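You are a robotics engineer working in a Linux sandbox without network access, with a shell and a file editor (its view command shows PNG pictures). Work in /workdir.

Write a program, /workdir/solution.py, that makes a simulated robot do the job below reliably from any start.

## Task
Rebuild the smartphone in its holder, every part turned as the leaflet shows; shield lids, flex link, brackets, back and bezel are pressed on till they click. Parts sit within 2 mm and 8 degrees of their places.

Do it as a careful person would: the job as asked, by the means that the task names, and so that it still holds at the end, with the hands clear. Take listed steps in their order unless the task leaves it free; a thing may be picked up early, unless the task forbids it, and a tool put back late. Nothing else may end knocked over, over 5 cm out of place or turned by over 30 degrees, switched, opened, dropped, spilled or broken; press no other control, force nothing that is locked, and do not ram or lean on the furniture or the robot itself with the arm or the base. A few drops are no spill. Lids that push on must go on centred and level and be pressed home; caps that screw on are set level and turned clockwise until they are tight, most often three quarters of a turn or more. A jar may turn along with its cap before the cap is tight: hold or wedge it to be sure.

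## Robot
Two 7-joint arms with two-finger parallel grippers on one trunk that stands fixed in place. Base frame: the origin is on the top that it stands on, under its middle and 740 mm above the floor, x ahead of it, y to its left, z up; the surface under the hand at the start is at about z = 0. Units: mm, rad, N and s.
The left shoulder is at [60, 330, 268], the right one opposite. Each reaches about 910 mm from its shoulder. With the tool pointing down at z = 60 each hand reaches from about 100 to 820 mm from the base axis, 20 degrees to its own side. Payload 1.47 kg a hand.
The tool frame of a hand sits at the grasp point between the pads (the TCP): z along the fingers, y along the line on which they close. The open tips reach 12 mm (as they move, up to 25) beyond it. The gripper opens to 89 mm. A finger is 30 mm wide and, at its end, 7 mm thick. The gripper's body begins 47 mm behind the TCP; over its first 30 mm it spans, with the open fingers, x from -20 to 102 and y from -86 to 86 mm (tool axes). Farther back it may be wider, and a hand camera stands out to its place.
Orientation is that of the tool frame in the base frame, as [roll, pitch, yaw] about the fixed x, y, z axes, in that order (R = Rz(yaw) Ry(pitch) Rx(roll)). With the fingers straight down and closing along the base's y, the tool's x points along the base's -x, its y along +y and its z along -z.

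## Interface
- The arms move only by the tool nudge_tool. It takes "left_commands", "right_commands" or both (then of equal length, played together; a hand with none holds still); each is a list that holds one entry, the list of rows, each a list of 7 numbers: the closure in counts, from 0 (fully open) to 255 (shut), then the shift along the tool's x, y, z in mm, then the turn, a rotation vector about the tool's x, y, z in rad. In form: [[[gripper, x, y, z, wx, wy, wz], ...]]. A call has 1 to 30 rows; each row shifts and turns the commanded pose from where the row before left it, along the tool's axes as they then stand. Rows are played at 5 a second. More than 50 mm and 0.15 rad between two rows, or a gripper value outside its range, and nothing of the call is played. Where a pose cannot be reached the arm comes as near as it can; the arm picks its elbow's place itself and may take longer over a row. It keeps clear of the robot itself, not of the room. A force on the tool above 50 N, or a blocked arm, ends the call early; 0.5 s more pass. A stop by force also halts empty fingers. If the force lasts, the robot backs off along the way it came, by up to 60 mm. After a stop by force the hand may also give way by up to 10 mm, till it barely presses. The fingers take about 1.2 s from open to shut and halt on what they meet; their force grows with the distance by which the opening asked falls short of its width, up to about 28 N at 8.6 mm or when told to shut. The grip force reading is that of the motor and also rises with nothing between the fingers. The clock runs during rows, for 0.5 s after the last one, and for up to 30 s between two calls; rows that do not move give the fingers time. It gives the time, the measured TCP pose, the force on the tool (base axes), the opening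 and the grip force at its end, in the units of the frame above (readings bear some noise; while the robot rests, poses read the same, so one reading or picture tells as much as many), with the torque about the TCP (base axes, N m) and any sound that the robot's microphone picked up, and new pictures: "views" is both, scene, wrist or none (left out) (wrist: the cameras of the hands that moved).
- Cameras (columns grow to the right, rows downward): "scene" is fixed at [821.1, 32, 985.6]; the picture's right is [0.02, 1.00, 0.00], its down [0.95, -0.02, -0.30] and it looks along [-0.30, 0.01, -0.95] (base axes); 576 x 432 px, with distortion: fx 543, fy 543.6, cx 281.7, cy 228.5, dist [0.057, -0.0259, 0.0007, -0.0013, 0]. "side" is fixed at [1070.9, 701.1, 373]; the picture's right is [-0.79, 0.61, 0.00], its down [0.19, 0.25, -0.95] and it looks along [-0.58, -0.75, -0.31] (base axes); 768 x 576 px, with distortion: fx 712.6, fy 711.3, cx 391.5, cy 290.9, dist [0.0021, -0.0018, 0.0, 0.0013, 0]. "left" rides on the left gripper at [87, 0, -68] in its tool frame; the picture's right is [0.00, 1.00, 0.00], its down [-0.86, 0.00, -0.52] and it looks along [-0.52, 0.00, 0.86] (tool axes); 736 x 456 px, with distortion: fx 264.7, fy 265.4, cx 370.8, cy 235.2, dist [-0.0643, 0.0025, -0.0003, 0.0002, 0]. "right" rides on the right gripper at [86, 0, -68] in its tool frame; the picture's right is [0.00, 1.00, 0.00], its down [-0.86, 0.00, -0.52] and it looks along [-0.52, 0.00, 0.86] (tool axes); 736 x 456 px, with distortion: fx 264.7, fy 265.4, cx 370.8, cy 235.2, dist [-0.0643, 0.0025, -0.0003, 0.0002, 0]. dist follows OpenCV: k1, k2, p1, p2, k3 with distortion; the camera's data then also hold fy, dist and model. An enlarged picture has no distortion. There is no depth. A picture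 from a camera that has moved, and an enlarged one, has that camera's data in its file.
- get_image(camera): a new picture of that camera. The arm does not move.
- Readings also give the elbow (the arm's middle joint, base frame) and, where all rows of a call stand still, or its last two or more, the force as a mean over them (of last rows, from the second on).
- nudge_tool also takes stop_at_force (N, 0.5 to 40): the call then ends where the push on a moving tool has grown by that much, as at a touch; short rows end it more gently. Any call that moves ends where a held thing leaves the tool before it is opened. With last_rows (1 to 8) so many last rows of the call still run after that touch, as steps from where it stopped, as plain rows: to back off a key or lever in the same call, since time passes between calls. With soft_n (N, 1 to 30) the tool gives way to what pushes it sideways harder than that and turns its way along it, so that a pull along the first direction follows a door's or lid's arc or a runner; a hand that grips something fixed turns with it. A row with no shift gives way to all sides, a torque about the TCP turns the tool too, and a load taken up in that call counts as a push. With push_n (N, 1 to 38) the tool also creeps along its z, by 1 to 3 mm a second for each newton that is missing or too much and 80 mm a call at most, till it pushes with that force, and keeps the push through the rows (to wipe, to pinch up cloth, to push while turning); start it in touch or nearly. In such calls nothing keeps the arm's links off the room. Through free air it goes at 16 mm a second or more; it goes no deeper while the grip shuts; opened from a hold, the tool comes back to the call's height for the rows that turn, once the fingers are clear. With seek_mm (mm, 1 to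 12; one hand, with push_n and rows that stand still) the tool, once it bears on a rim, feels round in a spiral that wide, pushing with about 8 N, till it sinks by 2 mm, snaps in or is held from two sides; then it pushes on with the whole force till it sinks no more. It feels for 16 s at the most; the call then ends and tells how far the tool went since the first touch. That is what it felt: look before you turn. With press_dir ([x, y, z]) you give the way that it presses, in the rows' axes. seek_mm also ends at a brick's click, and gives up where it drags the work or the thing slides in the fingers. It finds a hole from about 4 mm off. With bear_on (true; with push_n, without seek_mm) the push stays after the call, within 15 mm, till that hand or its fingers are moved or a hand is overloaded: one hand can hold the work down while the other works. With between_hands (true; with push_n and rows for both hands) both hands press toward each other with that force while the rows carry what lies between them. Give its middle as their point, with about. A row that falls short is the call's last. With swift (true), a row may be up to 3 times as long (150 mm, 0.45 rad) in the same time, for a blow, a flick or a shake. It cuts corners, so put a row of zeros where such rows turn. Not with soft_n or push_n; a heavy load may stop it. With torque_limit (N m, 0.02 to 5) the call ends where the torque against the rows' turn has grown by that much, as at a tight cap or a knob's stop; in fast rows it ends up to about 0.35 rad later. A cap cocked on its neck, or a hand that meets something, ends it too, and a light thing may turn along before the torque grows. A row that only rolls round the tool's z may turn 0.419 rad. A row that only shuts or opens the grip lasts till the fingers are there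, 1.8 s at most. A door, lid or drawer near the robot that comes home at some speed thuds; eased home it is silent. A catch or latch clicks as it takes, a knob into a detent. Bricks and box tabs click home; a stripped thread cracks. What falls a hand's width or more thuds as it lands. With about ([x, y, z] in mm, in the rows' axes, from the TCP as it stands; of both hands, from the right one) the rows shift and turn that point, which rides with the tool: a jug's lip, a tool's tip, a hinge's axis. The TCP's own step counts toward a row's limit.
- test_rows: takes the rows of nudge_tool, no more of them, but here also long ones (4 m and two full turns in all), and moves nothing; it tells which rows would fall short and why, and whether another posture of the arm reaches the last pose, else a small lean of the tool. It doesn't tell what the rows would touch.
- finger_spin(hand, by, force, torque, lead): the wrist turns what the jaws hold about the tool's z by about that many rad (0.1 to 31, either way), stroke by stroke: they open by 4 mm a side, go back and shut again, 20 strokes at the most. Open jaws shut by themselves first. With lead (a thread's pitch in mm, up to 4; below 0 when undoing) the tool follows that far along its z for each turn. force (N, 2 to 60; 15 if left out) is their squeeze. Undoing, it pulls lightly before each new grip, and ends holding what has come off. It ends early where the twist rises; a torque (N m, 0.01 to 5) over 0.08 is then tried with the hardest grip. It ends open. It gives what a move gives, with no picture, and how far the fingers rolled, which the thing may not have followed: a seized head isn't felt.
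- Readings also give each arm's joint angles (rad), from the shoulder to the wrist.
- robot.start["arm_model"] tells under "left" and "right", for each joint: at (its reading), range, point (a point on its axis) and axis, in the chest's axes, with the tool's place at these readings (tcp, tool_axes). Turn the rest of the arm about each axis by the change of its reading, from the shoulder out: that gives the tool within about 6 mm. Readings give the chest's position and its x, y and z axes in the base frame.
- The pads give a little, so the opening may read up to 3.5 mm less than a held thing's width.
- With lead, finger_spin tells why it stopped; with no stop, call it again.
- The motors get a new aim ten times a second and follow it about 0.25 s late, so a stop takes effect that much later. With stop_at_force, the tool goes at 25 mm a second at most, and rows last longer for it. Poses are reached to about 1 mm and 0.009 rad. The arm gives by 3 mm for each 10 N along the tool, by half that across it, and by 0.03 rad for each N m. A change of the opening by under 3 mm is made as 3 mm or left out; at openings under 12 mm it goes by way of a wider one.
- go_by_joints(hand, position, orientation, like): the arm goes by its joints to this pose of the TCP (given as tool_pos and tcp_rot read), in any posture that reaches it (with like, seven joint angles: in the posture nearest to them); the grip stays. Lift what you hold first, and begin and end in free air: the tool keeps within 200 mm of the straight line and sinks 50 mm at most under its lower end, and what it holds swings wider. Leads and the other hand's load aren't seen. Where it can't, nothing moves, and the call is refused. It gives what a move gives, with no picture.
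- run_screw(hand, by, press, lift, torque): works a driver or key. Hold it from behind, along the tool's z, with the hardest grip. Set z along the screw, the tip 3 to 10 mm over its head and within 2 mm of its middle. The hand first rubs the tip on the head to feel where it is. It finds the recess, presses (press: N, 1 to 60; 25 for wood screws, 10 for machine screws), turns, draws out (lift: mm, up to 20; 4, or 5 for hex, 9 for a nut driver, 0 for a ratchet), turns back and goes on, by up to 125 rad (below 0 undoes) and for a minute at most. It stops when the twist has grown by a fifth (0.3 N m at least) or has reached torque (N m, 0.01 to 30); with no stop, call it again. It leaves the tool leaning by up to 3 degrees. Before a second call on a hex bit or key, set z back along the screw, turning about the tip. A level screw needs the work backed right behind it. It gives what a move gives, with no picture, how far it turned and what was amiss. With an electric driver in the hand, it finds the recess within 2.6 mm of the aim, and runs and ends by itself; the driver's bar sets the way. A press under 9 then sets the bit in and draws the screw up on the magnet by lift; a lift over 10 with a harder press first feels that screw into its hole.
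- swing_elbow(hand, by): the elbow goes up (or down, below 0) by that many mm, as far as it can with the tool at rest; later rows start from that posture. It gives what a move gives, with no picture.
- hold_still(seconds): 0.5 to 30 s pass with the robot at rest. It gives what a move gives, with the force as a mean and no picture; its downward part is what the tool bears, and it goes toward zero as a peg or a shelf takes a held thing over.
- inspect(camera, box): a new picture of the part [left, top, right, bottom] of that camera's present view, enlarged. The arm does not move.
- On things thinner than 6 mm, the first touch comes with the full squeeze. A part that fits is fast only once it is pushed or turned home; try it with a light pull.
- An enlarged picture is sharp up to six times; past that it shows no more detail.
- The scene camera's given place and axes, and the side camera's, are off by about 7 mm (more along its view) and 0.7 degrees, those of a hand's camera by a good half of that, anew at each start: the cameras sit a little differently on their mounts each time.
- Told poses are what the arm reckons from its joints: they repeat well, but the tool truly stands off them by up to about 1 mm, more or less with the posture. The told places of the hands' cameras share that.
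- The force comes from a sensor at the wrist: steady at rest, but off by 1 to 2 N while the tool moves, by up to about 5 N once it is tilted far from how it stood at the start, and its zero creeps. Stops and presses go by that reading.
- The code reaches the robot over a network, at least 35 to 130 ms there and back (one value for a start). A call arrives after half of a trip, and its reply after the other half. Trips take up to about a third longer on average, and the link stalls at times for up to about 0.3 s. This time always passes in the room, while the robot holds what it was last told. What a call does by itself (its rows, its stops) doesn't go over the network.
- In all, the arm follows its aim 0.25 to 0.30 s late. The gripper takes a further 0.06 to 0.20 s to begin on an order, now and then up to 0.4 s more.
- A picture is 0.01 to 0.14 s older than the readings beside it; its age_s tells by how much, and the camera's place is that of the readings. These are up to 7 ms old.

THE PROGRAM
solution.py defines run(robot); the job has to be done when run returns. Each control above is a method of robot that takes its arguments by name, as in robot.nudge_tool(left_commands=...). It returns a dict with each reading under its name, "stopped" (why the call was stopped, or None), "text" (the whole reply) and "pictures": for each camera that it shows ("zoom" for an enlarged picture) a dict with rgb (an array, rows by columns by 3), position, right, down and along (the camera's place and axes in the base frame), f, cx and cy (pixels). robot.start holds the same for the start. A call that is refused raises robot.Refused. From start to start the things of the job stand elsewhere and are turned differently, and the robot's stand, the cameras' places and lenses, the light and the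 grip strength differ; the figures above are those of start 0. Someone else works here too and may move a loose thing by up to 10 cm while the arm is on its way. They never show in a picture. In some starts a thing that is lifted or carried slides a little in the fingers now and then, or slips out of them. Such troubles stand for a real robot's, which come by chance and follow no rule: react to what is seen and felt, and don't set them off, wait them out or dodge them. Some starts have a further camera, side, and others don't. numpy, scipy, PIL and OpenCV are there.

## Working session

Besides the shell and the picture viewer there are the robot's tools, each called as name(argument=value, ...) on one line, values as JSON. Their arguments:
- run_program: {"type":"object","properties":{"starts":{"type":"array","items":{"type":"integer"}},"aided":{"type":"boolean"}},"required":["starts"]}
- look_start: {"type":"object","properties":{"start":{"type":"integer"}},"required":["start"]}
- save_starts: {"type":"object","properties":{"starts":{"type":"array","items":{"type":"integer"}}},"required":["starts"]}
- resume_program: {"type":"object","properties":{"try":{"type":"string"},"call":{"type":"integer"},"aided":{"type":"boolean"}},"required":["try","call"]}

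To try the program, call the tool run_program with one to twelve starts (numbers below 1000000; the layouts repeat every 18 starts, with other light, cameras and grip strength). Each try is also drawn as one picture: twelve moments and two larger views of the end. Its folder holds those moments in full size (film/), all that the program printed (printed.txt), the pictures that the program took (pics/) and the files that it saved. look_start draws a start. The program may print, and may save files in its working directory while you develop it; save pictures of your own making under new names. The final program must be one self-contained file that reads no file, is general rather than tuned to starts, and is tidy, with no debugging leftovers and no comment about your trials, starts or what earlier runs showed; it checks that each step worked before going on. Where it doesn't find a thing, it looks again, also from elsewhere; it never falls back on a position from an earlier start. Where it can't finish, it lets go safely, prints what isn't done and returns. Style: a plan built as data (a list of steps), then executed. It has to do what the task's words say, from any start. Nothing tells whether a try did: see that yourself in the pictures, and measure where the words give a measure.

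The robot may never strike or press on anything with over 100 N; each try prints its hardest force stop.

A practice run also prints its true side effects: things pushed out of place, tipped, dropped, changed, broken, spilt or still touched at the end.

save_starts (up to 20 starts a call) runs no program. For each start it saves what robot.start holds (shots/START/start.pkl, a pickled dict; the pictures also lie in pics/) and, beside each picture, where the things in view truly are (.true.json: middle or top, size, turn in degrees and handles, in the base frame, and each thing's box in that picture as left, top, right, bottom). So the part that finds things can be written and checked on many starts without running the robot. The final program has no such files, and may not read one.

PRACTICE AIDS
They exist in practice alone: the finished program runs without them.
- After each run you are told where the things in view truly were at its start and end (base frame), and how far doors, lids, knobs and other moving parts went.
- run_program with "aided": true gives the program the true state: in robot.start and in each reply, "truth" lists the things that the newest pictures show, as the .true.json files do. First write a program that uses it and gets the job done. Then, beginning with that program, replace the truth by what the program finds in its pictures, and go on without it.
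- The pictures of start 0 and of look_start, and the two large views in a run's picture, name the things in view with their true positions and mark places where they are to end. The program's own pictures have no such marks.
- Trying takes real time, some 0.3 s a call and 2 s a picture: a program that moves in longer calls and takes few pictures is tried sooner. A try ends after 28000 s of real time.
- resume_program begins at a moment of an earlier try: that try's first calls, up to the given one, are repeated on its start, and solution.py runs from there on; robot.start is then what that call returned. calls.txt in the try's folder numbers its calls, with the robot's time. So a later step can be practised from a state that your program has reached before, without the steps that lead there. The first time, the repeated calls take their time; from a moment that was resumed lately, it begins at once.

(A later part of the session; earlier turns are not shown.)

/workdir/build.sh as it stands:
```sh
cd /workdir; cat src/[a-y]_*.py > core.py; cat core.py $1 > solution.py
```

```bash
cd /workdir; ls; ls src runs | head -80; cat b.sh; wc -l src/*.py
```

```text
b.sh
build.sh
core.py
dev.py
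dv.py
fit_cal.py
fit_frame.py
lib0.py
lv.py
m_cal.py
m_leaf.py
m_parts.py
m_parts2.py
m_parts3.py
pics
runs
shots
solution.py
src
start0
t1.py
t2.py
tmp
x_all.py
x_base.py
x_cal.py
x_cap.py
x_grip.py
x_ins.py
x_lean.py
x_lib.py
x_rel.py
runs:
002_start0
003_start0
004_start0
005_start0
006_start0
007_start0
008_start0
009_start0
010_start0
011_start0
012_start0
012_start2
012_start4
013_start0
014_start0
015_start0
016_start0
017_start0
018_start0
019_start0
020_start0
021_start0
021_start2
021_start4
022_start0
023_start0
023_start16
024_start2

src:
a_geom.py
b_model.py
c_parts.py
d_arm.py
e_sight.py
f_grasp.py
g_job.py
cd /workdir; cat x_base.py $* > tmp/x.py; sh build.sh tmp/x.py; python -c "import solution"
  149 src/a_geom.py
  197 src/b_model.py
  140 src/c_parts.py
  154 src/d_arm.py
   83 src/e_sight.py
   61 src/f_grasp.py
  219 src/g_job.py
 1003 total
```

```bash
cd /workdir; cat src/a_geom.py src/b_model.py
```

```text
"""Rebuild the smartphone in its holder, step by step as the leaflet shows."""
import itertools
from dataclasses import dataclass, field

import cv2
import numpy as np
from scipy.spatial.transform import Rotation

# ---------------------------------------------------------------- geometry

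X, Y, Z = np.eye(3)


def unit(v):
    return v / np.maximum(np.linalg.norm(v, axis=-1, keepdims=True), 1e-12)


def turn(rotvec):
    return cv2.Rodrigues(np.asarray(rotvec, float))[0]


def rotvec_of(R):
    return Rotation.from_matrix(R).as_rotvec()


def wrap(angle, period=2 * np.pi):
    return (angle + period / 2) % period - period / 2


class Pose:
    """A rigid placement: axes R and origin p."""

    def __init__(self, p=(0, 0, 0), R=np.eye(3)):
        self.p, self.R = np.array(p, float), np.array(R, float)

    def __matmul__(self, other):
        return Pose(self.p + self.R @ other.p, self.R @ other.R)

    def __call__(self, points):
        return np.asarray(points, float) @ self.R.T + self.p

    @property
    def inv(self):
        return Pose(-self.R.T @ self.p, self.R.T)

    @property
    def yaw(self):
        return np.arctan2(self.R[1, 0], self.R[0, 0])

    @property
    def tilt(self):
        return np.arccos(np.clip(self.R[2, 2], -1, 1))

    def moved(self, shift, rotvec=(0, 0, 0)):
        """Shifted and turned about its own origin, both in the outer axes."""
        return Pose(self.p + shift, turn(rotvec) @ self.R)


def flat(x, y, z, yaw=0.0):
    return Pose((x, y, z), turn(yaw * Z))


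@dataclass
class Block:
    """An oriented box that hides things or stands in the way."""
    pose: Pose
    half: np.ndarray

    def corners(self):
        return self.pose(np.array(list(itertools.product((-1, 1), repeat=3))) * self.half)

    def crossed(self, points, eye, margin=0.0):
        """Which of the lines from the points to the eye pass through the box."""
        local = self.pose.inv
        a = local(points)
        d = local(eye) - a
        d[np.abs(d) < 1e-9] = 1e-9
        t = np.stack([(s * (self.half + margin) - a) / d for s in (-1, 1)])
        enter, leave = t.min(0).max(1), t.max(0).min(1)
        return (enter < leave) & (leave > 0) & (enter < 1)

    def headroom(self, points, margin):
        """How far the points can sink before one that is within margin of the box's outline meets its top."""
        local = flat(*self.pose.p, self.pose.yaw).inv
        half = np.abs(local.R @ self.pose.R) @ self.half
        q = local(points)
        return np.min(q[np.all(np.abs(q[:, :2]) < half[:2] + margin, axis=1), 2], initial=np.inf) - half[2]


def headroom(points, blocks, margin):
    middle = points.mean(0)
    radius = np.linalg.norm(points - middle, axis=1).max() + 2 * margin
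    return min((b.headroom(points, margin) for b in blocks
                if np.hypot(*(b.pose.p - middle)[:2]) < radius + np.linalg.norm(b.half)), default=np.inf)


def block(pose, lo, hi):
    lo, hi = np.array(lo, float), np.array(hi, float)
    return Block(pose @ Pose((lo + hi) / 2), np.abs(hi - lo) / 2)


class View:
    """An undistorted picture from a hand's camera, with the boxes that stand before it."""

    def __init__(self, picture, tool, camera, zoom, blocks):
        self.tool, self.told_f, self.blocks = tool, picture["f"], blocks
        self.centre = np.array([picture["cx"], picture["cy"]])
        self.rgb = cv2.GaussianBlur(np.asarray(picture["rgb"], np.float32), (0, 0), 0.7)
        self.size = np.array(self.rgb.shape[1::-1])
        self.correct(camera, zoom)

    def correct(self, camera, zoom):
        self.pose, self.f = self.tool @ camera, self.told_f * zoom

    def project(self, points):
        q = (points - self.pose.p) @ self.pose.R
        return self.centre + self.f * q[..., :2] / np.maximum(q[..., 2:], 1.0)

    def on_plane(self, pixels, z):
        q = (np.atleast_2d(pixels) - self.centre) / self.f
        d = np.column_stack([q, np.ones(len(q))]) @ self.pose.R.T
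        return self.pose.p + d * (z - self.pose.p[2]) / np.minimum(d[:, 2:], -1e-3)

    def pixels_per_mm(self, point):
        return self.f / max((point - self.pose.p) @ self.pose.R[:, 2], 1.0)

    def inside(self, pixels, border=4):
        return np.all((pixels > border) & (pixels < self.size - 1 - border), axis=-1)

    def sees(self, points, blocks=(), margin=0.4):
        seen = self.inside(self.project(points))
        for b in (*self.blocks, *blocks):
            seen &= ~b.crossed(points, self.pose.p, margin)
        return seen

    def hidden(self, pixels):
        """Which pixels show the boxes that stand before the camera."""
        mask = np.zeros(self.size[::-1], np.uint8)
        for b in self.blocks:
            outline = cv2.convexHull(np.clip(self.project(b.corners()), -9999, 9999).astype(np.int32))
            cv2.fillConvexPoly(mask, outline, 1)
        cells = np.clip(pixels, 0, self.size - 1).astype(int)
        return cv2.dilate(mask, np.ones((9, 9)))[cells[..., 1], cells[..., 0]] > 0

    def sample(self, pixels):
        shape = pixels.shape[:-1]
        grid = pixels.reshape(shape[0], -1, 2).astype(np.float32)
        out = cv2.remap(self.rgb, grid, None, cv2.INTER_LINEAR, borderMode=cv2.BORDER_REPLICATE)
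        return out.reshape(*shape, 3)


# ---------------------------------------------------------------- shapes and their edges

@dataclass
class Box:
    """A solid piece of a thing; bevel is the radius of its edges, corner that of its outline."""
    x: float
    y: float
    w: float
    h: float
    z0: float
    z1: float
    colour: str = None
    bevel: float = 0.0
    corner: float = 0.0
    outline: bool = True


@dataclass
class Mark:
    """A flat patch on top of a thing: a rectangle, or a disc of diameter w where h is None."""
    x: float
    y: float
    w: float
    h: float
    z: float
    colour: str = None
    sides: str = "+x-x+y-y"

    def holds(self, points, margin):
        d = np.abs(points[:, :2] - (self.x, self.y))
        if self.h is None:
            return np.hypot(*d.T) < self.w / 2 + margin
        return np.all(d < np.array([self.w, self.h]) / 2 + margin, axis=1)


def spread(length, step):
    count = max(2, int(round(length / step)))
    return ((np.arange(count) + 0.5) / count - 0.5) * length


class Shape:
    """The edges and colours by which a thing is recognised. Its origin is the middle of its underside."""

    def __init__(self, *pieces, step=None):
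        self.boxes = [p for p in pieces if isinstance(p, Box)]
        self.marks = [p for p in pieces if isinstance(p, Mark)]
        lo = np.min([(b.x - b.w / 2, b.y - b.h / 2, b.z0) for b in self.boxes], axis=0)
        hi = np.max([(b.x + b.w / 2, b.y + b.h / 2, b.z1) for b in self.boxes], axis=0)
        self.size, self.middle = hi - lo, (hi + lo) / 2
        self.radius = np.hypot(*self.size[:2]) / 2
        step = step or float(np.clip(self.radius / 14, 0.7, 2.0))
        rows = []
        for index, piece in enumerate(pieces):
            edges = self._box_edges if isinstance(piece, Box) else self._mark_edges
            rows += [np.hstack([*row, index]) for row in edges(piece, step)]
        rows = np.array(rows)
        self.point, self.along, self.face_a, self.face_b = (rows[:, i:i + 3] for i in (0, 3, 6, 9))
        self.bevel, self.is_mark, self.piece = rows[:, 12], rows[:, 13] > 0, rows[:, 14].astype(int)
        self.pieces = pieces

    @staticmethod
    def _box_edges(box, step):
        if not box.outline:
            return
        middle = np.array([box.x, box.y, (box.z0 + box.z1) / 2])
        half = np.array([box.w, box.h, box.z1 - box.z0]) / 2
        corner = max(box.corner, box.bevel)
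        for k, (i, j) in enumerate(((1, 2), (0, 2), (0, 1))):
            radius, end = (corner, box.bevel) if k == 2 else (box.bevel, corner)
            length = 2 * (half[k] - end) - 0.6
            if length < 1.0:
                continue
            for si, sj in itertools.product((-1, 1), repeat=2):
                a, b, along = si * np.eye(3)[i], sj * np.eye(3)[j], np.eye(3)[k]
                base = middle + a * (half[i] - radius) + b * (half[j] - radius)
                for t in spread(length, step):
                    yield base + t * along, along, a, b, radius, 0

    @staticmethod
    def _mark_edges(mark, step):
        middle = np.array([mark.x, mark.y, mark.z])
        if mark.h is None:
            for angle in spread(2 * np.pi, min(2 * step / mark.w, 1.0)):
                out = np.array([np.cos(angle), np.sin(angle), 0])
                yield middle + out * mark.w / 2, np.cross(Z, out), Z, out, 0, 1
            return
        for name, out, depth, length in (("+x", X, mark.w, mark.h), ("-x", -X, mark.w, mark.h),
                                         ("+y", Y, mark.h, mark.w), ("-y", -Y, mark.h, mark.w)):
            if name in mark.sides:
                for t in spread(length - min(1.0, length / 3), step):
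                    yield middle + out * depth / 2 + t * np.cross(Z, out), np.cross(Z, out), Z, out, 0, 1

    def blocks(self, pose):
        return [block(pose, (b.x - b.w / 2, b.y - b.h / 2, b.z0), (b.x + b.w / 2, b.y + b.h / 2, b.z1))
                for b in self.boxes]

    def contour(self, eye):
        """Index, place and outward direction of the edge points that show from an eye in the shape's axes."""
        sight = unit(eye - self.point)
        a, b = np.sum(sight * self.face_a, 1), np.sum(sight * self.face_b, 1)
        shown = np.where(self.is_mark, a > 0.2, a * b < 0)
        out = unit(np.cross(self.along, sight))
        out *= np.sign(np.sum(out * (self.face_b + self.face_a * ~self.is_mark[:, None]), 1))[:, None]
        points = self.point + out * self.bevel[:, None]
        if len(self.boxes) > 1:
            for own, box in zip(self.blocks(Pose()), self.boxes):
                if box.outline or box.colour:
                    shown &= ~own.crossed(points + 0.3 * (sight + out), eye, -0.1) | (
                        self.piece == self.pieces.index(box))
        index = np.flatnonzero(shown)
        return index, points[index], out[index]


@dataclass
class Edges:
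    """Edge points of a shape and where a view shows them."""
    view: View
    trust: np.ndarray
    points: np.ndarray
    normals: np.ndarray
    found: np.ndarray
    weight: np.ndarray

    def misses(self, pose):
        return np.sum((self.view.project(pose(self.points)) - self.found) * self.normals, 1)


def find_edges(view, shape, pose, reach, blocks=()):
    """Look across every visible edge of the shape, up to reach pixels away, for the step in colour."""
    index, points, out = shape.contour(pose.inv(view.pose.p))
    seen = view.sees(pose(points), blocks)
    index, points, out = index[seen], points[seen], out[seen]
    pixels = view.project(pose(points))
    if not len(index):
        return Edges(view, np.zeros(0), points, pixels, pixels, np.zeros(0))
    along = unit(view.project(pose(points + 0.1 * shape.along[index])) - pixels)
    normals = along[:, ::-1] * (1, -1)
    normals *= np.sign(np.sum((view.project(pose(points + out)) - pixels) * normals, 1))[:, None]
    t = np.arange(-np.ceil(reach) - 1.5, np.ceil(reach) + 1.6, 0.5)
    line = pixels[:, None] + normals[:, None] * t[:, None]
    profile = sum(view.sample(line + k * along[:, None]) for k in (-2, -1, 0, 1, 2)) / 5
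    slope = np.linalg.norm(profile[:, 3:] - profile[:, :-3], axis=2)
    t = (t[3:] + t[:-3]) / 2
    left, peak, right = slope[:, :-2], slope[:, 1:-1], slope[:, 2:]
    merit = np.where((peak >= left) & (peak >= right), np.sqrt(peak) * np.exp(-0.5 * (t[1:-1] / reach) ** 2), 0)
    row, k = np.arange(len(index)), merit.argmax(1)
    left, peak, right = left[row, k], peak[row, k], right[row, k]
    shift = t[1:-1][k] + 0.5 * np.clip(0.5 * (left - right) / np.minimum(left - 2 * peak + right, -1e-6), -1, 1)
    weight = np.clip((peak - 3) / 9, 0, 1) * (merit[row, k] > 0)
    trust = np.where(shape.is_mark[index], 1, 0.4)
    return Edges(view, trust, points, normals, pixels + normals * shift[:, None], weight)


def solve(misses, x, weight, prior, scale, rounds=2):
    """Robust least squares: misses(x) in pixels, with prior(x) in standard deviations."""
    for _ in range(rounds):
        def both(y):
            return np.concatenate([misses(y), prior(y)])
        r = both(x)
        J = np.column_stack([(both(x + 1e-5 * e) - r) / 1e-5 for e in np.eye(len(x))])
        step, w = np.zeros(len(x)), np.ones(len(r))
        for _ in range(5):
            w[:len(weight)] = weight / (1 + ((r + J @ step)[:len(weight)] / scale) ** 2) / scale ** 2 / 4
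            step = -np.linalg.solve(J.T @ (J * w[:, None]) + 1e-9 * np.eye(len(x)), J.T @ (w * r))
        x = x + step
    return x


def fit(views, shape, pose, slack=(3, 3, 3, 0.1, 0.1, 0.2), reaches=(6, 3, 2, 1.5), blocks=(), riders=()):
    """The pose at which the shape's edges match the views, and the share of them that do.

    slack tells how far (mm, rad, outer axes) the answer may stray from the given pose;
    riders are further shapes, each with its place on the first.
    """
    members = [(shape, Pose()), *riders]
    middle = Pose(shape.middle)

    def placed(x):
        return (pose @ middle).moved(x[:3], x[3:]) @ middle.inv

    def misses(x):
        whole = placed(x)
        return np.concatenate([e.misses(whole @ place) for e, place in edges])

    x = np.zeros(6)
    for reach in reaches:
        solids = [member.blocks(placed(x) @ place) for member, place in members]
        edges = [(find_edges(view, member, placed(x) @ place, reach,
                             [*blocks, *(b for other in solids if other is not own for b in other)]), place)
                 for view in views for (member, place), own in zip(members, solids)]
        weight = np.concatenate([e.weight * e.trust for e, _ in edges])
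        if len(weight) < 8:
            return pose, 0.0
        x = solve(misses, x, weight, lambda y: y / slack, reach / 3, rounds=1)
    return placed(x), float(np.mean(np.concatenate([e.weight for e, _ in edges]) * (np.abs(misses(x)) < 1.1)))
```

```bash
cd /workdir; cat src/c_parts.py
```

```text
# ---------------------------------------------------------------- the phone, as the leaflet shows it
# Places are in the frame's axes: x to the right, y to the top end, z up from the frame's face.

POCKET_DEPTH, PLAY, BOARD_TOP, GUIDE_HEIGHT = 2.2, 0.25, 3.2, 2.1
FRAME_HEIGHT, STAND_HEIGHT = 26.0, 9.0
SIGNS = (-1, 1)


@dataclass(eq=False)
class Part:
    """A part and how it goes in."""
    name: str
    shape: Shape
    seat: tuple
    turns: int = 2                  # ways round that look alike
    clicks: bool = False
    depth: float = 3.2              # how far the finger tips reach down its sides
    rim: float = POCKET_DEPTH       # height of the walls that guide it
    sides: tuple = (0, 1, 2, 3)     # quarter turns of the hand in which it may be taken
    spots: tuple = ((0, 0),)        # where it is pressed
    body: Box = None                # what the fingers take
    top: float = None               # height at which it is pressed
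    foot: tuple = None              # what goes between the walls

    def __post_init__(self):
        self.body = self.body or self.shape.boxes[0]
        self.foot = self.foot or (self.body.w, self.body.h)
        self.top = self.top or self.shape.size[2]

    def seats(self):
        return [flat(*self.seat, 2 * np.pi * k / self.turns) for k in range(self.turns)]

    def corners(self):
        return np.array([(i * self.foot[0] / 2, j * self.foot[1] / 2, 0) for i in SIGNS for j in SIGNS])

    def misfit(self, pose, goal):
        """The largest sideways error of a corner of its foot."""
        return np.abs(goal.inv(pose(self.corners())) - self.corners())[:, :2].max()


def guide(x, y, w, h, z, height=GUIDE_HEIGHT, colour=None):
    return Box(x, y, w, h, z, z + height, colour, outline=False)


def corner_guides(x, y, w, h, z, height=GUIDE_HEIGHT, colour=None):
    return [piece for i in SIGNS for j in SIGNS for piece in (
        guide(x + i * (w / 2 + 1), y + j * (h / 2 - 0.6), 1.4, 4.4, z, height, colour),
        guide(x + i * (w / 2 - 0.6), y + j * (h / 2 + 1), 4.4, 1.4, z, height, colour))]


def socket(y):
    return [Mark(0, y, 10.05, 2.6, BOARD_TOP + 0.1, "gold"),
            *(guide(i * 6.5, y, 1.4, 7, BOARD_TOP, colour="black") for i in SIGNS)]


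def module(name, x, y, w, h, height, colour, *marks):
    shape = Shape(Box(0, 0, w, h, 0, height, colour, bevel=0.85), *marks)
    return Part(name, shape, (x, y, -POCKET_DEPTH), turns=4 if w == h else 2)


def board(name, x, y, w, h, rim, colour, *pieces):
    shape = Shape(Box(0, 0, w + 2 * rim, h + 2 * rim, POCKET_DEPTH, BOARD_TOP, colour, bevel=0.3, corner=1.3),
                  Box(0, 0, w, h, 0, POCKET_DEPTH, outline=False), *pieces)
    return Part(name, shape, (x, y, -POCKET_DEPTH), turns=1, depth=2.4, sides=(1, 3), foot=(w, h))


def lid(name, x, w, h, colour):
    shape = Shape(Box(0, 0, w, h, 0, 3, colour, bevel=0.6),
                  *(Mark(i * (w / 2 - 3), j * (h / 2 - 3), 1.2, None, 3.05) for i in SIGNS for j in SIGNS))
    return Part(name, shape, (x, 39, BOARD_TOP - POCKET_DEPTH), clicks=True, depth=2.8)


def bracket(name, y, h, colour):
    shape = Shape(Box(0, 0, 59.4, h, 4.4, 5.4, colour, bevel=0.2),
                  *(Box(i * 28.7, 0, 2, h, 0, 4.4, colour, bevel=0.2) for i in SIGNS))
    return Part(name, shape, (0, y, 0), clicks=True, depth=3.4, sides=(1, 3), body=Box(0, 0, 59.4, h, 0, 5.4))


EARPIECE = module("earpiece", 20.5, 59, 12, 9, 5, "white", Mark(0, 0, 8.05, 5.05, 5.1, "black"))
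FRONT_CAMERA = module("front camera", 8, 59, 8, 10, 6, "black", Mark(0, 0, 5.05, 6.05, 6.1, "copper"))
WIDE_CAMERA = module("wide camera", -4.5, 59, 12, 12, 5.5, "gold", Box(0, 0, 7, 7, 5.5, 6.8, outline=False),
                     Mark(0, 0, 9, None, 6.3, "black"), Mark(0, 0, 4.2, None, 6.8, "navy"))
MAIN_CAMERA = module("main camera", -20, 59, 14, 14, 5.5, "silver", Box(0, 0, 9, 9, 5.5, 6.8, outline=False),
                     Mark(0, 0, 11, None, 6.3, "black"), Mark(0, 0, 5.2, None, 6.8, "navy"))
CHARGING_BOARD = board("charging board", 0, -57, 20, 14, 1, "navy", *socket(4),
                       Box(0, -5.5, 8.9, 6.9, BOARD_TOP, 6, "silver", bevel=0.9))
JACK = module("headphone jack", 19, -57, 9, 16, 6, "blue", Mark(0, 0, 3.05, 12.05, 6.1, "gold"))
RINGER = module("ringer", -20, -57, 13, 16, 6, "black", Mark(0, 0, 9.05, 11.05, 6.1, "silver"))
VIBRATOR = module("vibration unit", 23, -35, 10, 13, 5, "silver", Mark(0, 0, 10, 3.05, 5.1, "red", "+y-y"))
ANTENNA = module("antenna", 23, -14.5, 8, 20, 5, "purple", Mark(0, 0, 2.05, 16.05, 5.1, "gold"))
FINGERPRINT = module("fingerprint sensor", 23, 6, 11, 11, 5, "gold", Mark(0, 0, 8, None, 5.1, "black"))
MAIN_BOARD = board("main board", 0, 34, 50, 26, 2, "green", *socket(-10.5),
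                   Mark(-13, 5, 14.05, 9.05, BOARD_TOP + 0.1, "black"),
                   Mark(14, 5, 9.05, 7.05, BOARD_TOP + 0.1, "black"),
                   *corner_guides(-13, 5, 20, 13, BOARD_TOP, colour="gold"),
                   *corner_guides(14, 5, 15, 11, BOARD_TOP, colour="gold"))
BATTERY = Part("battery", Shape(Box(0, 0, 42, 60, 0, 5, "black", bevel=0.8), Mark(0, 26.5, 42, 7, 5.1, "gold", "-y")),
               (-6, -15, -POCKET_DEPTH), turns=1)
FLEX = Part("flex link", Shape(*(Box(0, i * 38.25, 11, 7, 0, 3, "black", bevel=0.4) for i in SIGNS),
                               *(Mark(0, i * 38.25, 9.05, 5.05, 3.1, "silver") for i in SIGNS),
                               Box(0, 0, 9, 69.5, 2.5, 2.9, outline=False), Mark(0, 0, 9, 69.5, 2.9, "copper", "+x-x")),
            (0, -14.75, BOARD_TOP - POCKET_DEPTH), clicks=True, depth=2.7, sides=(1, 3),
            spots=((0, 38.25), (0, -38.25)), foot=(11, 83.5))
SMALL_LID = lid("small shield lid", 14, 15, 11, "copper")
LARGE_LID = lid("large shield lid", -13, 20, 13, "silver")
BLACK_BRACKET = bracket("black bracket", -53, 14, "black")
SILVER_BRACKET = bracket("silver bracket", 23.5, 8.6, "silver")
BACK = Part("back", Shape(Box(0, 0, 64, 140, 0, 6.7, "teal", bevel=0.5, corner=2.5),
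                          Mark(-20, 59, 11, None, 6.75, "black"), Mark(-4.5, 59, 8.9, None, 6.75, "black"),
                          Mark(23, 6, 9, None, 6.75), *corner_guides(-12.25, 59, 33, 17, 6.7, 1.4)),
            (0, 0, 0), turns=1, clicks=True, depth=5, top=6.7)
BEZEL = Part("bezel", Shape(Box(0, 0, 33, 17, 0, 2.6, "black", bevel=0.5, corner=3),
                            *(Mark(i * 7.75, 0, d, None, z, colour) for i in SIGNS
                              for d, z, colour in ((11.1, 2.6, "silver"), (7.8, 3.0, "black")))),
             (-12.25, 59, 6.7), clicks=True, depth=2.6, rim=1.4)

LEAFLET = [
    (EARPIECE, FRONT_CAMERA, WIDE_CAMERA, MAIN_CAMERA),
    (CHARGING_BOARD, JACK, RINGER),
    (ANTENNA, VIBRATOR, FINGERPRINT),
    (MAIN_BOARD,),
    (BATTERY,),
    (SMALL_LID, LARGE_LID, FLEX),
    (BLACK_BRACKET, SILVER_BRACKET),
    (BACK,),
    (BEZEL,),
]
PARTS = [part for panel in LEAFLET for part in panel]

FRAME = Shape(
    Box(0, 0, 64, 140, -6, 0, outline=False),
    Box(0, 0, 110, 190, -26.5, -14, outline=False),
    *(Box(0, i * 76, 39, 12, -14, -1, outline=False) for i in SIGNS),
    Box(0, -91, 16, 18, -14, 2, outline=False),
    *(guide(i * 30, y, 1.4, 4, 0) for i in SIGNS for y in (48, -43)),
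    *(guide(i * 12, j * 68, 3.2, 1.4, 0) for i in SIGNS for j in SIGNS),
    *(Mark(*p.seat[:2], p.foot[0] + 2 * PLAY, p.foot[1] + 2 * PLAY, 0) for p in PARTS if not p.clicks),
    step=1.5)
```

```bash
cd /workdir; cat src/d_arm.py src/e_sight.py src/f_grasp.py
```

```text
# ---------------------------------------------------------------- an arm and its hand

DOWN = np.diag([-1.0, 1.0, -1.0])
FULL_WIDTH, WRIST_LENGTH, REACH = 88.8, 247.0, 705.0
ANGLE_STEP = np.radians(0.5)


def tip_length(width):
    """How far the finger tips reach beyond the TCP; the fingers swing on 55 mm links."""
    return np.sqrt(55 ** 2 - (width / 2 - 8.94) ** 2) - 30.04


def upright(x, y, z, yaw, pitch=0.0):
    """A tool pose with the fingers down; at yaw 0 the camera is on the robot's side, and pitch lowers it."""
    return Pose((x, y, z), turn(yaw * Z) @ DOWN @ turn(-pitch * Y))


def heading(tool):
    return np.arctan2(-tool.R[0, 1], tool.R[1, 1])


def finger_blocks(tool, width, spread_by=0.0):
    """The fingers as boxes; spread_by adds the room that they need to open that much farther."""
    tip, wide = tip_length(width), spread_by / 2
    return [block(tool, (-x, s * (width / 2 + y0), tip - z0), (x, s * (width / 2 + y1 + wide), tip - z1))
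            for s in SIGNS for x, y0, y1, z0, z1 in ((15, 0, 7, 0, 45), (8, 7, 13, 7.5, 45), (12, 0, 28, 40, 70))]


def finger_soles(width, spread_by=0.0):
    """Points on the lower faces of the fingers, in the tool's axes: the plates, their pads and their ribs."""
    faces = [(15, 2.2, 7, 0), (13, 0, 2.2, 1.3), (8, 7, 13, 7.5), (15, 2.2, 7, 8), (15, 2.2, 7, 16)]
    return np.array([(x, s * (width / 2 + y), tip_length(width) - up)
                     for s in SIGNS for half, near, far, up in faces for x in np.linspace(-half, half, 21)
                     for y in np.linspace(near, far + spread_by / 2, 6 if up < 8 else 2)])


def nearest_on(line, pose):
    """The pose on a chain of rows that is nearest to the given one."""
    between = [a.moved(t * (b.p - a.p), t * rotvec_of(b.R @ a.R.T))
               for a, b in zip(line, line[1:]) for t in np.linspace(0, 1, 41)]
    return min(between, key=lambda q: np.linalg.norm(q.p - pose.p) + 30 * np.linalg.norm(q.R - pose.R))


class Arm:
    """One arm: keeps the commanded pose, turns goals into rows, and takes pictures with the hand's camera."""

    def __init__(self, robot, side):
        self.robot, self.side, self.reply = robot, side, robot.start
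        self.shoulder = np.add(robot.start["arm_model"][side]["point"][0], robot.start["chest position"])
        self.aim, self.closure = self.pose, 0
        self.lens = robot.start["pictures"][side]
        axes = Rotation.from_matrix(np.column_stack([self.lens[k] for k in ("right", "down", "along")]))
        self.camera = self.pose.inv @ Pose(self.lens["position"], axes.as_matrix())
        self.zoom, self.tip_error = 1.0, 0.0
        self.heard = False

    def read(self, name):
        return np.array(self.reply[f"{self.side}_{name}"], float)

    @property
    def pose(self):
        return Pose(self.read("tool_pos"), Rotation.from_euler("xyz", self.read("tcp_rot")).as_matrix())

    @property
    def width(self):
        return float(self.read("width"))

    @property
    def tip_height(self):
        return self.pose((0, 0, tip_length(self.width) + self.tip_error))[2]

    def wrist(self, tool):
        """The last joint's angle that a tool pose needs with the elbow up."""
        dx, dy, _ = tool.p - self.shoulder
        return wrap(heading(tool) - np.arctan2(dy, dx) - np.pi)

    def stretch(self, tool):
        """By how many mm a tool pose lies beyond the arm's reach."""
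        return np.linalg.norm(tool((0, 0, -WRIST_LENGTH)) - self.shoulder) - REACH

    def viewpoint(self, target, yaw, distance, slant, pitch=0.0):
        """A tool pose within reach whose camera sees the target, slant rad ahead of straight down."""
        tool = upright(0, 0, 0, yaw, pitch)
        sight = turn(yaw * Z) @ (np.sin(slant), 0, -np.cos(slant))
        tool = tool.moved(target - distance * sight - (tool @ self.camera).p)
        while self.stretch(tool) > -15:
            tool = tool.moved(5 * unit((self.shoulder - tool.p) * (1, 1, 0)))
        return tool

    def play(self, poses, still=1, **options):
        """Go through the poses, one row each; tells whether all of them were played."""
        poses = [*poses] or [self.aim]
        poses += poses[-1:] * still
        for i in range(0, len(poses), 30):
            rows, line = [], [self.aim, *poses[i:i + 30]]
            for pose in poses[i:i + 30]:
                step, self.aim = self.aim.inv @ pose, pose
                rows.append([self.closure, *map(float, step.p), *map(float, rotvec_of(step.R))])
            self.reply = self.robot.nudge_tool(**{f"{self.side}_commands": [rows]}, **options)
            self.heard |= "click" in self.reply["text"].lower()
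            odd(self.reply)  # DEV
            if self.reply["stopped"]:
                self.aim = nearest_on(line, self.pose)
                return False
        return True

    def path(self, start, goal, stride=45.0):
        """Rows from start to goal; the tool turns the way round that the wrist allows."""
        spin = wrap(heading(goal) - heading(start))
        spin += 2 * np.pi * np.round((self.wrist(goal) - self.wrist(start) - spin) / (2 * np.pi))
        lean = rotvec_of((turn(spin * Z) @ start.R).T @ goal.R)
        count = int(np.ceil(max(np.linalg.norm(goal.p - start.p) / stride,
                                (abs(spin) + np.linalg.norm(lean)) / 0.14, 1e-3)))
        return [Pose(start.p + t * (goal.p - start.p), turn(t * spin * Z) @ start.R @ turn(t * lean))
                for t in np.arange(1, count + 1) / count]

    def go(self, *goals, stride=45.0, still=1, **options):
        poses = []
        for start, goal in zip((self.aim, *goals), goals):
            poses += self.path(start, goal, stride)
        return self.play(poses, still, **options)

    def rise(self, by):
        return self.go(self.aim.moved(by * Z), still=2)

    def feel(self, by, force=2.5, stride=2.0):
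        """Go down till something is met, and stay in touch with it; tells whether anything was."""
        if self.go(self.aim.moved(-by * Z), stride=stride, still=0, stop_at_force=force):
            return False
        self.rise(-1)
        return True

    def raise_elbow(self):
        self.reply = self.robot.swing_elbow(hand=self.side, by=200)
        self.aim = self.pose

    def set_opening(self, width):
        """Takes effect with the next rows."""
        self.closure = int(np.clip(round(255 * (1 - width / FULL_WIDTH)), 0, 255))

    def look(self, points, margin=10.0):
        """An enlarged picture of the room around the points."""
        eye = self.pose @ self.camera
        q = eye.inv(np.atleast_2d(points))
        pixels = (self.lens["cx"], self.lens["cy"]) + self.lens["f"] * q[:, :2] / np.maximum(q[:, 2:], 10)
        size = np.array(self.lens["rgb"].shape[1::-1])
        need = np.ptp(pixels, axis=0) + 2 * margin * self.lens["f"] / max(q[:, 2].min(), 10)
        half = size / 2 * np.clip(np.max(need / size), 1 / 6, 1)
        middle = np.clip((pixels.min(0) + pixels.max(0)) / 2, half, size - half)
        box = [int(round(v)) for v in (*(middle - half), *(middle + half))]
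        picture = self.robot.inspect(camera=self.side, box=box)["pictures"]["zoom"]
        return View(picture, self.pose, self.camera, self.zoom, finger_blocks(self.pose, self.width))


# ---------------------------------------------------------------- finding things in pictures

class Plan:
    """A square of a view, redrawn as seen from above on the level z, with the directions of its edges."""

    def __init__(self, view, middle, radius, z, pitch):
        self.view, self.middle, self.pitch = view, np.array([*middle[:2], z]), pitch
        self.count = int(radius / pitch)
        axis = (np.arange(-2 * self.count, 2 * self.count + 2) - 0.5) * pitch / 2
        points = self.middle + np.dstack([*np.meshgrid(axis, axis), np.zeros((len(axis),) * 2)])
        pixels = view.project(points)
        fine = np.sqrt(view.sample(pixels) + 10)
        image = cv2.GaussianBlur(cv2.resize(fine, None, fx=0.5, fy=0.5, interpolation=cv2.INTER_AREA), (0, 0), 0.6)
        gx, gy = (cv2.Sobel(image, cv2.CV_32F, *d, scale=1 / 8) for d in ((1, 0), (0, 1)))
        tensor = cv2.GaussianBlur(np.dstack([np.sum(gx * gx - gy * gy, 2), np.sum(2 * gx * gy, 2)]), (0, 0), 0.6)
        self.seen = view.inside(pixels[::2, ::2]) & ~view.hidden(pixels[::2, ::2])
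        self.field = tensor * (self.seen / (np.linalg.norm(tensor, axis=2) + 0.06))[..., None].astype(np.float32)

    def match(self, shape, pose):
        """How well the edges of the shape, turned and raised as in pose, suit each place of the square."""
        pose = pose.moved((self.middle - pose(shape.middle)) * (1, 1, 0))
        eye = self.view.pose.p
        index, points, _ = shape.contour(pose.inv(eye))
        ends = [pose(points + t * shape.along[index]) for t in (0, 0.1)]
        a, b = (eye + (e - eye) * (self.middle[2] - eye[2]) / (e[:, 2:] - eye[2]) for e in ends)
        angle = 2 * np.arctan2(*(b - a).T[1::-1])
        cells = np.round((a - self.middle)[:, :2] / self.pitch).astype(int)
        half = np.abs(cells).max(0)
        kernel = np.zeros((2 * half[1] + 1, 2 * half[0] + 1, 2), np.float32)
        np.add.at(kernel, tuple((cells + half).T[::-1]), -np.column_stack([np.cos(angle), np.sin(angle)]) / len(a))
        padded = cv2.copyMakeBorder(self.field, half[1], half[1], half[0], half[0], cv2.BORDER_CONSTANT)
        return cv2.matchTemplate(padded, kernel, cv2.TM_CCORR), pose

    def search(self, shape, poses, keep=3):
        """The best matches among the poses, shifted anywhere in the square, as (score, pose)."""
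        found = []
        for pose in poses:
            scores, pose = self.match(shape, pose)
            for _ in range(keep):
                _, score, _, cell = cv2.minMaxLoc(scores)
                found.append((score, pose.moved(np.array([*(np.array(cell) - self.count) * self.pitch, 0]))))
                cv2.circle(scores, cell, 5, -1, -1)
        return sorted(found, key=lambda item: -item[0])


def find_frame_near(view, guess):
    """The frame's pose as one view has it, whose camera may be a centimetre off its told place."""
    found = [Plan(view, guess.p, 100, guess.p[2] + dz, 1.0).search(FRAME, [guess.moved(dz * Z)], 1)[0]
             for dz in range(-12, 13, 3)]
    tries = sorted(found, key=lambda item: -item[0])[:3]
    return max((fit([view], FRAME, pose, (5, 5, 5, 0.02, 0.02, 0.05), (8, 5, 3, 2, 1.5)) for _, pose in tries),
               key=lambda item: item[1])


def calibrate(arm, frame):
    """Find where the hand's camera truly sits by looking at the frame from all round; gives the frame's pose."""
    outward = np.arctan2(*(frame.p - arm.shoulder)[1::-1])
    stations = [(-2.4, 0.3, 0.55, 170), (-1.9, 0, 0.7, 135), (-1.3, -0.35, -0.1, 150), (-0.6, 0, 0.25, 230),
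                (0.1, 0, 0.7, 130), (0.7, 0.3, 0.55, 190), (1.3, -0.35, -0.1, 150), (2.2, 0, 0.7, 135)]
    edges = []
    for wrist, pitch, slant, distance in stations[::1 if arm.wrist(arm.aim) < 0 else -1]:
        arm.go(arm.viewpoint(frame.p, outward + np.pi + wrist, distance, slant, pitch), still=2)
        view = arm.look(FRAME.blocks(frame)[0].corners())
        seen, score = find_frame_near(view, frame)
        if score > 0.7:
            edges.append(find_edges(view, FRAME, seen, 1.5))
    if len(edges) < 5:
        return None

    def misses(x):
        for e in edges:
            e.view.correct(arm.camera @ Pose(x[6:9], turn(x[9:12])), 1 + x[12])
        return np.concatenate([e.misses(frame.moved(x[:3] + own, x[3:6]))
                               for e, own in zip(edges, x[13:].reshape(-1, 3))])

    x = np.zeros(13 + 3 * len(edges))
    for scale in (5, 2, 0.5, 0.3):
        x = solve(misses, x, np.concatenate([e.weight for e in edges]),
                  lambda y: np.r_[y[6:9] / 10, y[12] / 0.003, y[13:] / 0.1], scale)
    arm.camera, arm.zoom = arm.camera @ Pose(x[6:9], turn(x[9:12])), 1 + x[12]
    return frame.moved(x[:3], x[3:6])


# ---------------------------------------------------------------- choosing grasps

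PICK_GAP, RELEASE_GAP, SQUEEZE = 5.0, 3.0, 2.0


@dataclass
class Grasp:
    """How the hand holds a part: the tool's pose in the part's axes, and the seat that it is taken to."""
    tool: Pose
    width: float
    cost: float = 0.0
    seat: Pose = None
    lift: float = 0.0


def grasps_on(part):
    body = part.body
    for side in part.sides:
        width = (body.h, body.w)[side % 2]
        if width + PICK_GAP > FULL_WIDTH:
            continue
        tool = upright(body.x, body.y, body.z1 - part.depth + tip_length(width), side * np.pi / 2)
        for offset in np.arange(-10.5, 11, 1.5):
            yield Grasp(tool @ Pose((offset, 0, 0)), width, 0.003 * offset ** 2)


def grasps_for_seat(part, blocks):
    """The grasps for each way round, rated by how far the fingers let the part go in (frame axes)."""
    for grasp in grasps_on(part):
        soles = grasp.tool(finger_soles(grasp.width, RELEASE_GAP))
        for seat in part.seats():
            lift = max(0.0, -headroom(seat(soles), blocks, 0.5))
            yield Grasp(grasp.tool, grasp.width, grasp.cost + max(lift, part.rim - 1.4), seat, lift)


def presses_on(top, blocks):
    """Poses of the shut fingers on the spot top, each with the room that is left over other things."""
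    for side in range(4):
        for offset in (0, -4, 4, -8, 8):
            tool = upright(top[0], top[1], top[2] + tip_length(0), side * np.pi / 2) @ Pose((offset, 0, 0))
            yield tool, min(headroom(tool(finger_soles(0)), blocks, 0.7), 0.8) - 0.02 * abs(offset)


def best_step(tool, held, goal, part):
    """The step that brings a held part nearest to its goal, and the error that remains.

    The arm moves by whole millimetres and half degrees, so a slight lean makes up the fractions.
    """
    corners = part.corners()
    level = np.round(rotvec_of(goal.R @ (tool @ held).R.T) / ANGLE_STEP)
    steps = []
    for lean in itertools.product(range(-3, 4), range(-3, 4), range(-1, 2)):
        rotvec = (level + lean) * ANGLE_STEP
        pose = tool.moved(0, rotvec) @ held
        shift = np.round(goal.p - pose.p)
        errors = goal.inv(pose(corners) + shift) - corners
        error = np.abs(errors[:, :2]).max()
        steps.append((error + 0.15 * np.ptp(errors[:, 2]), error, shift, rotvec))
    return min(steps, key=lambda step: step[0])[1:]
```

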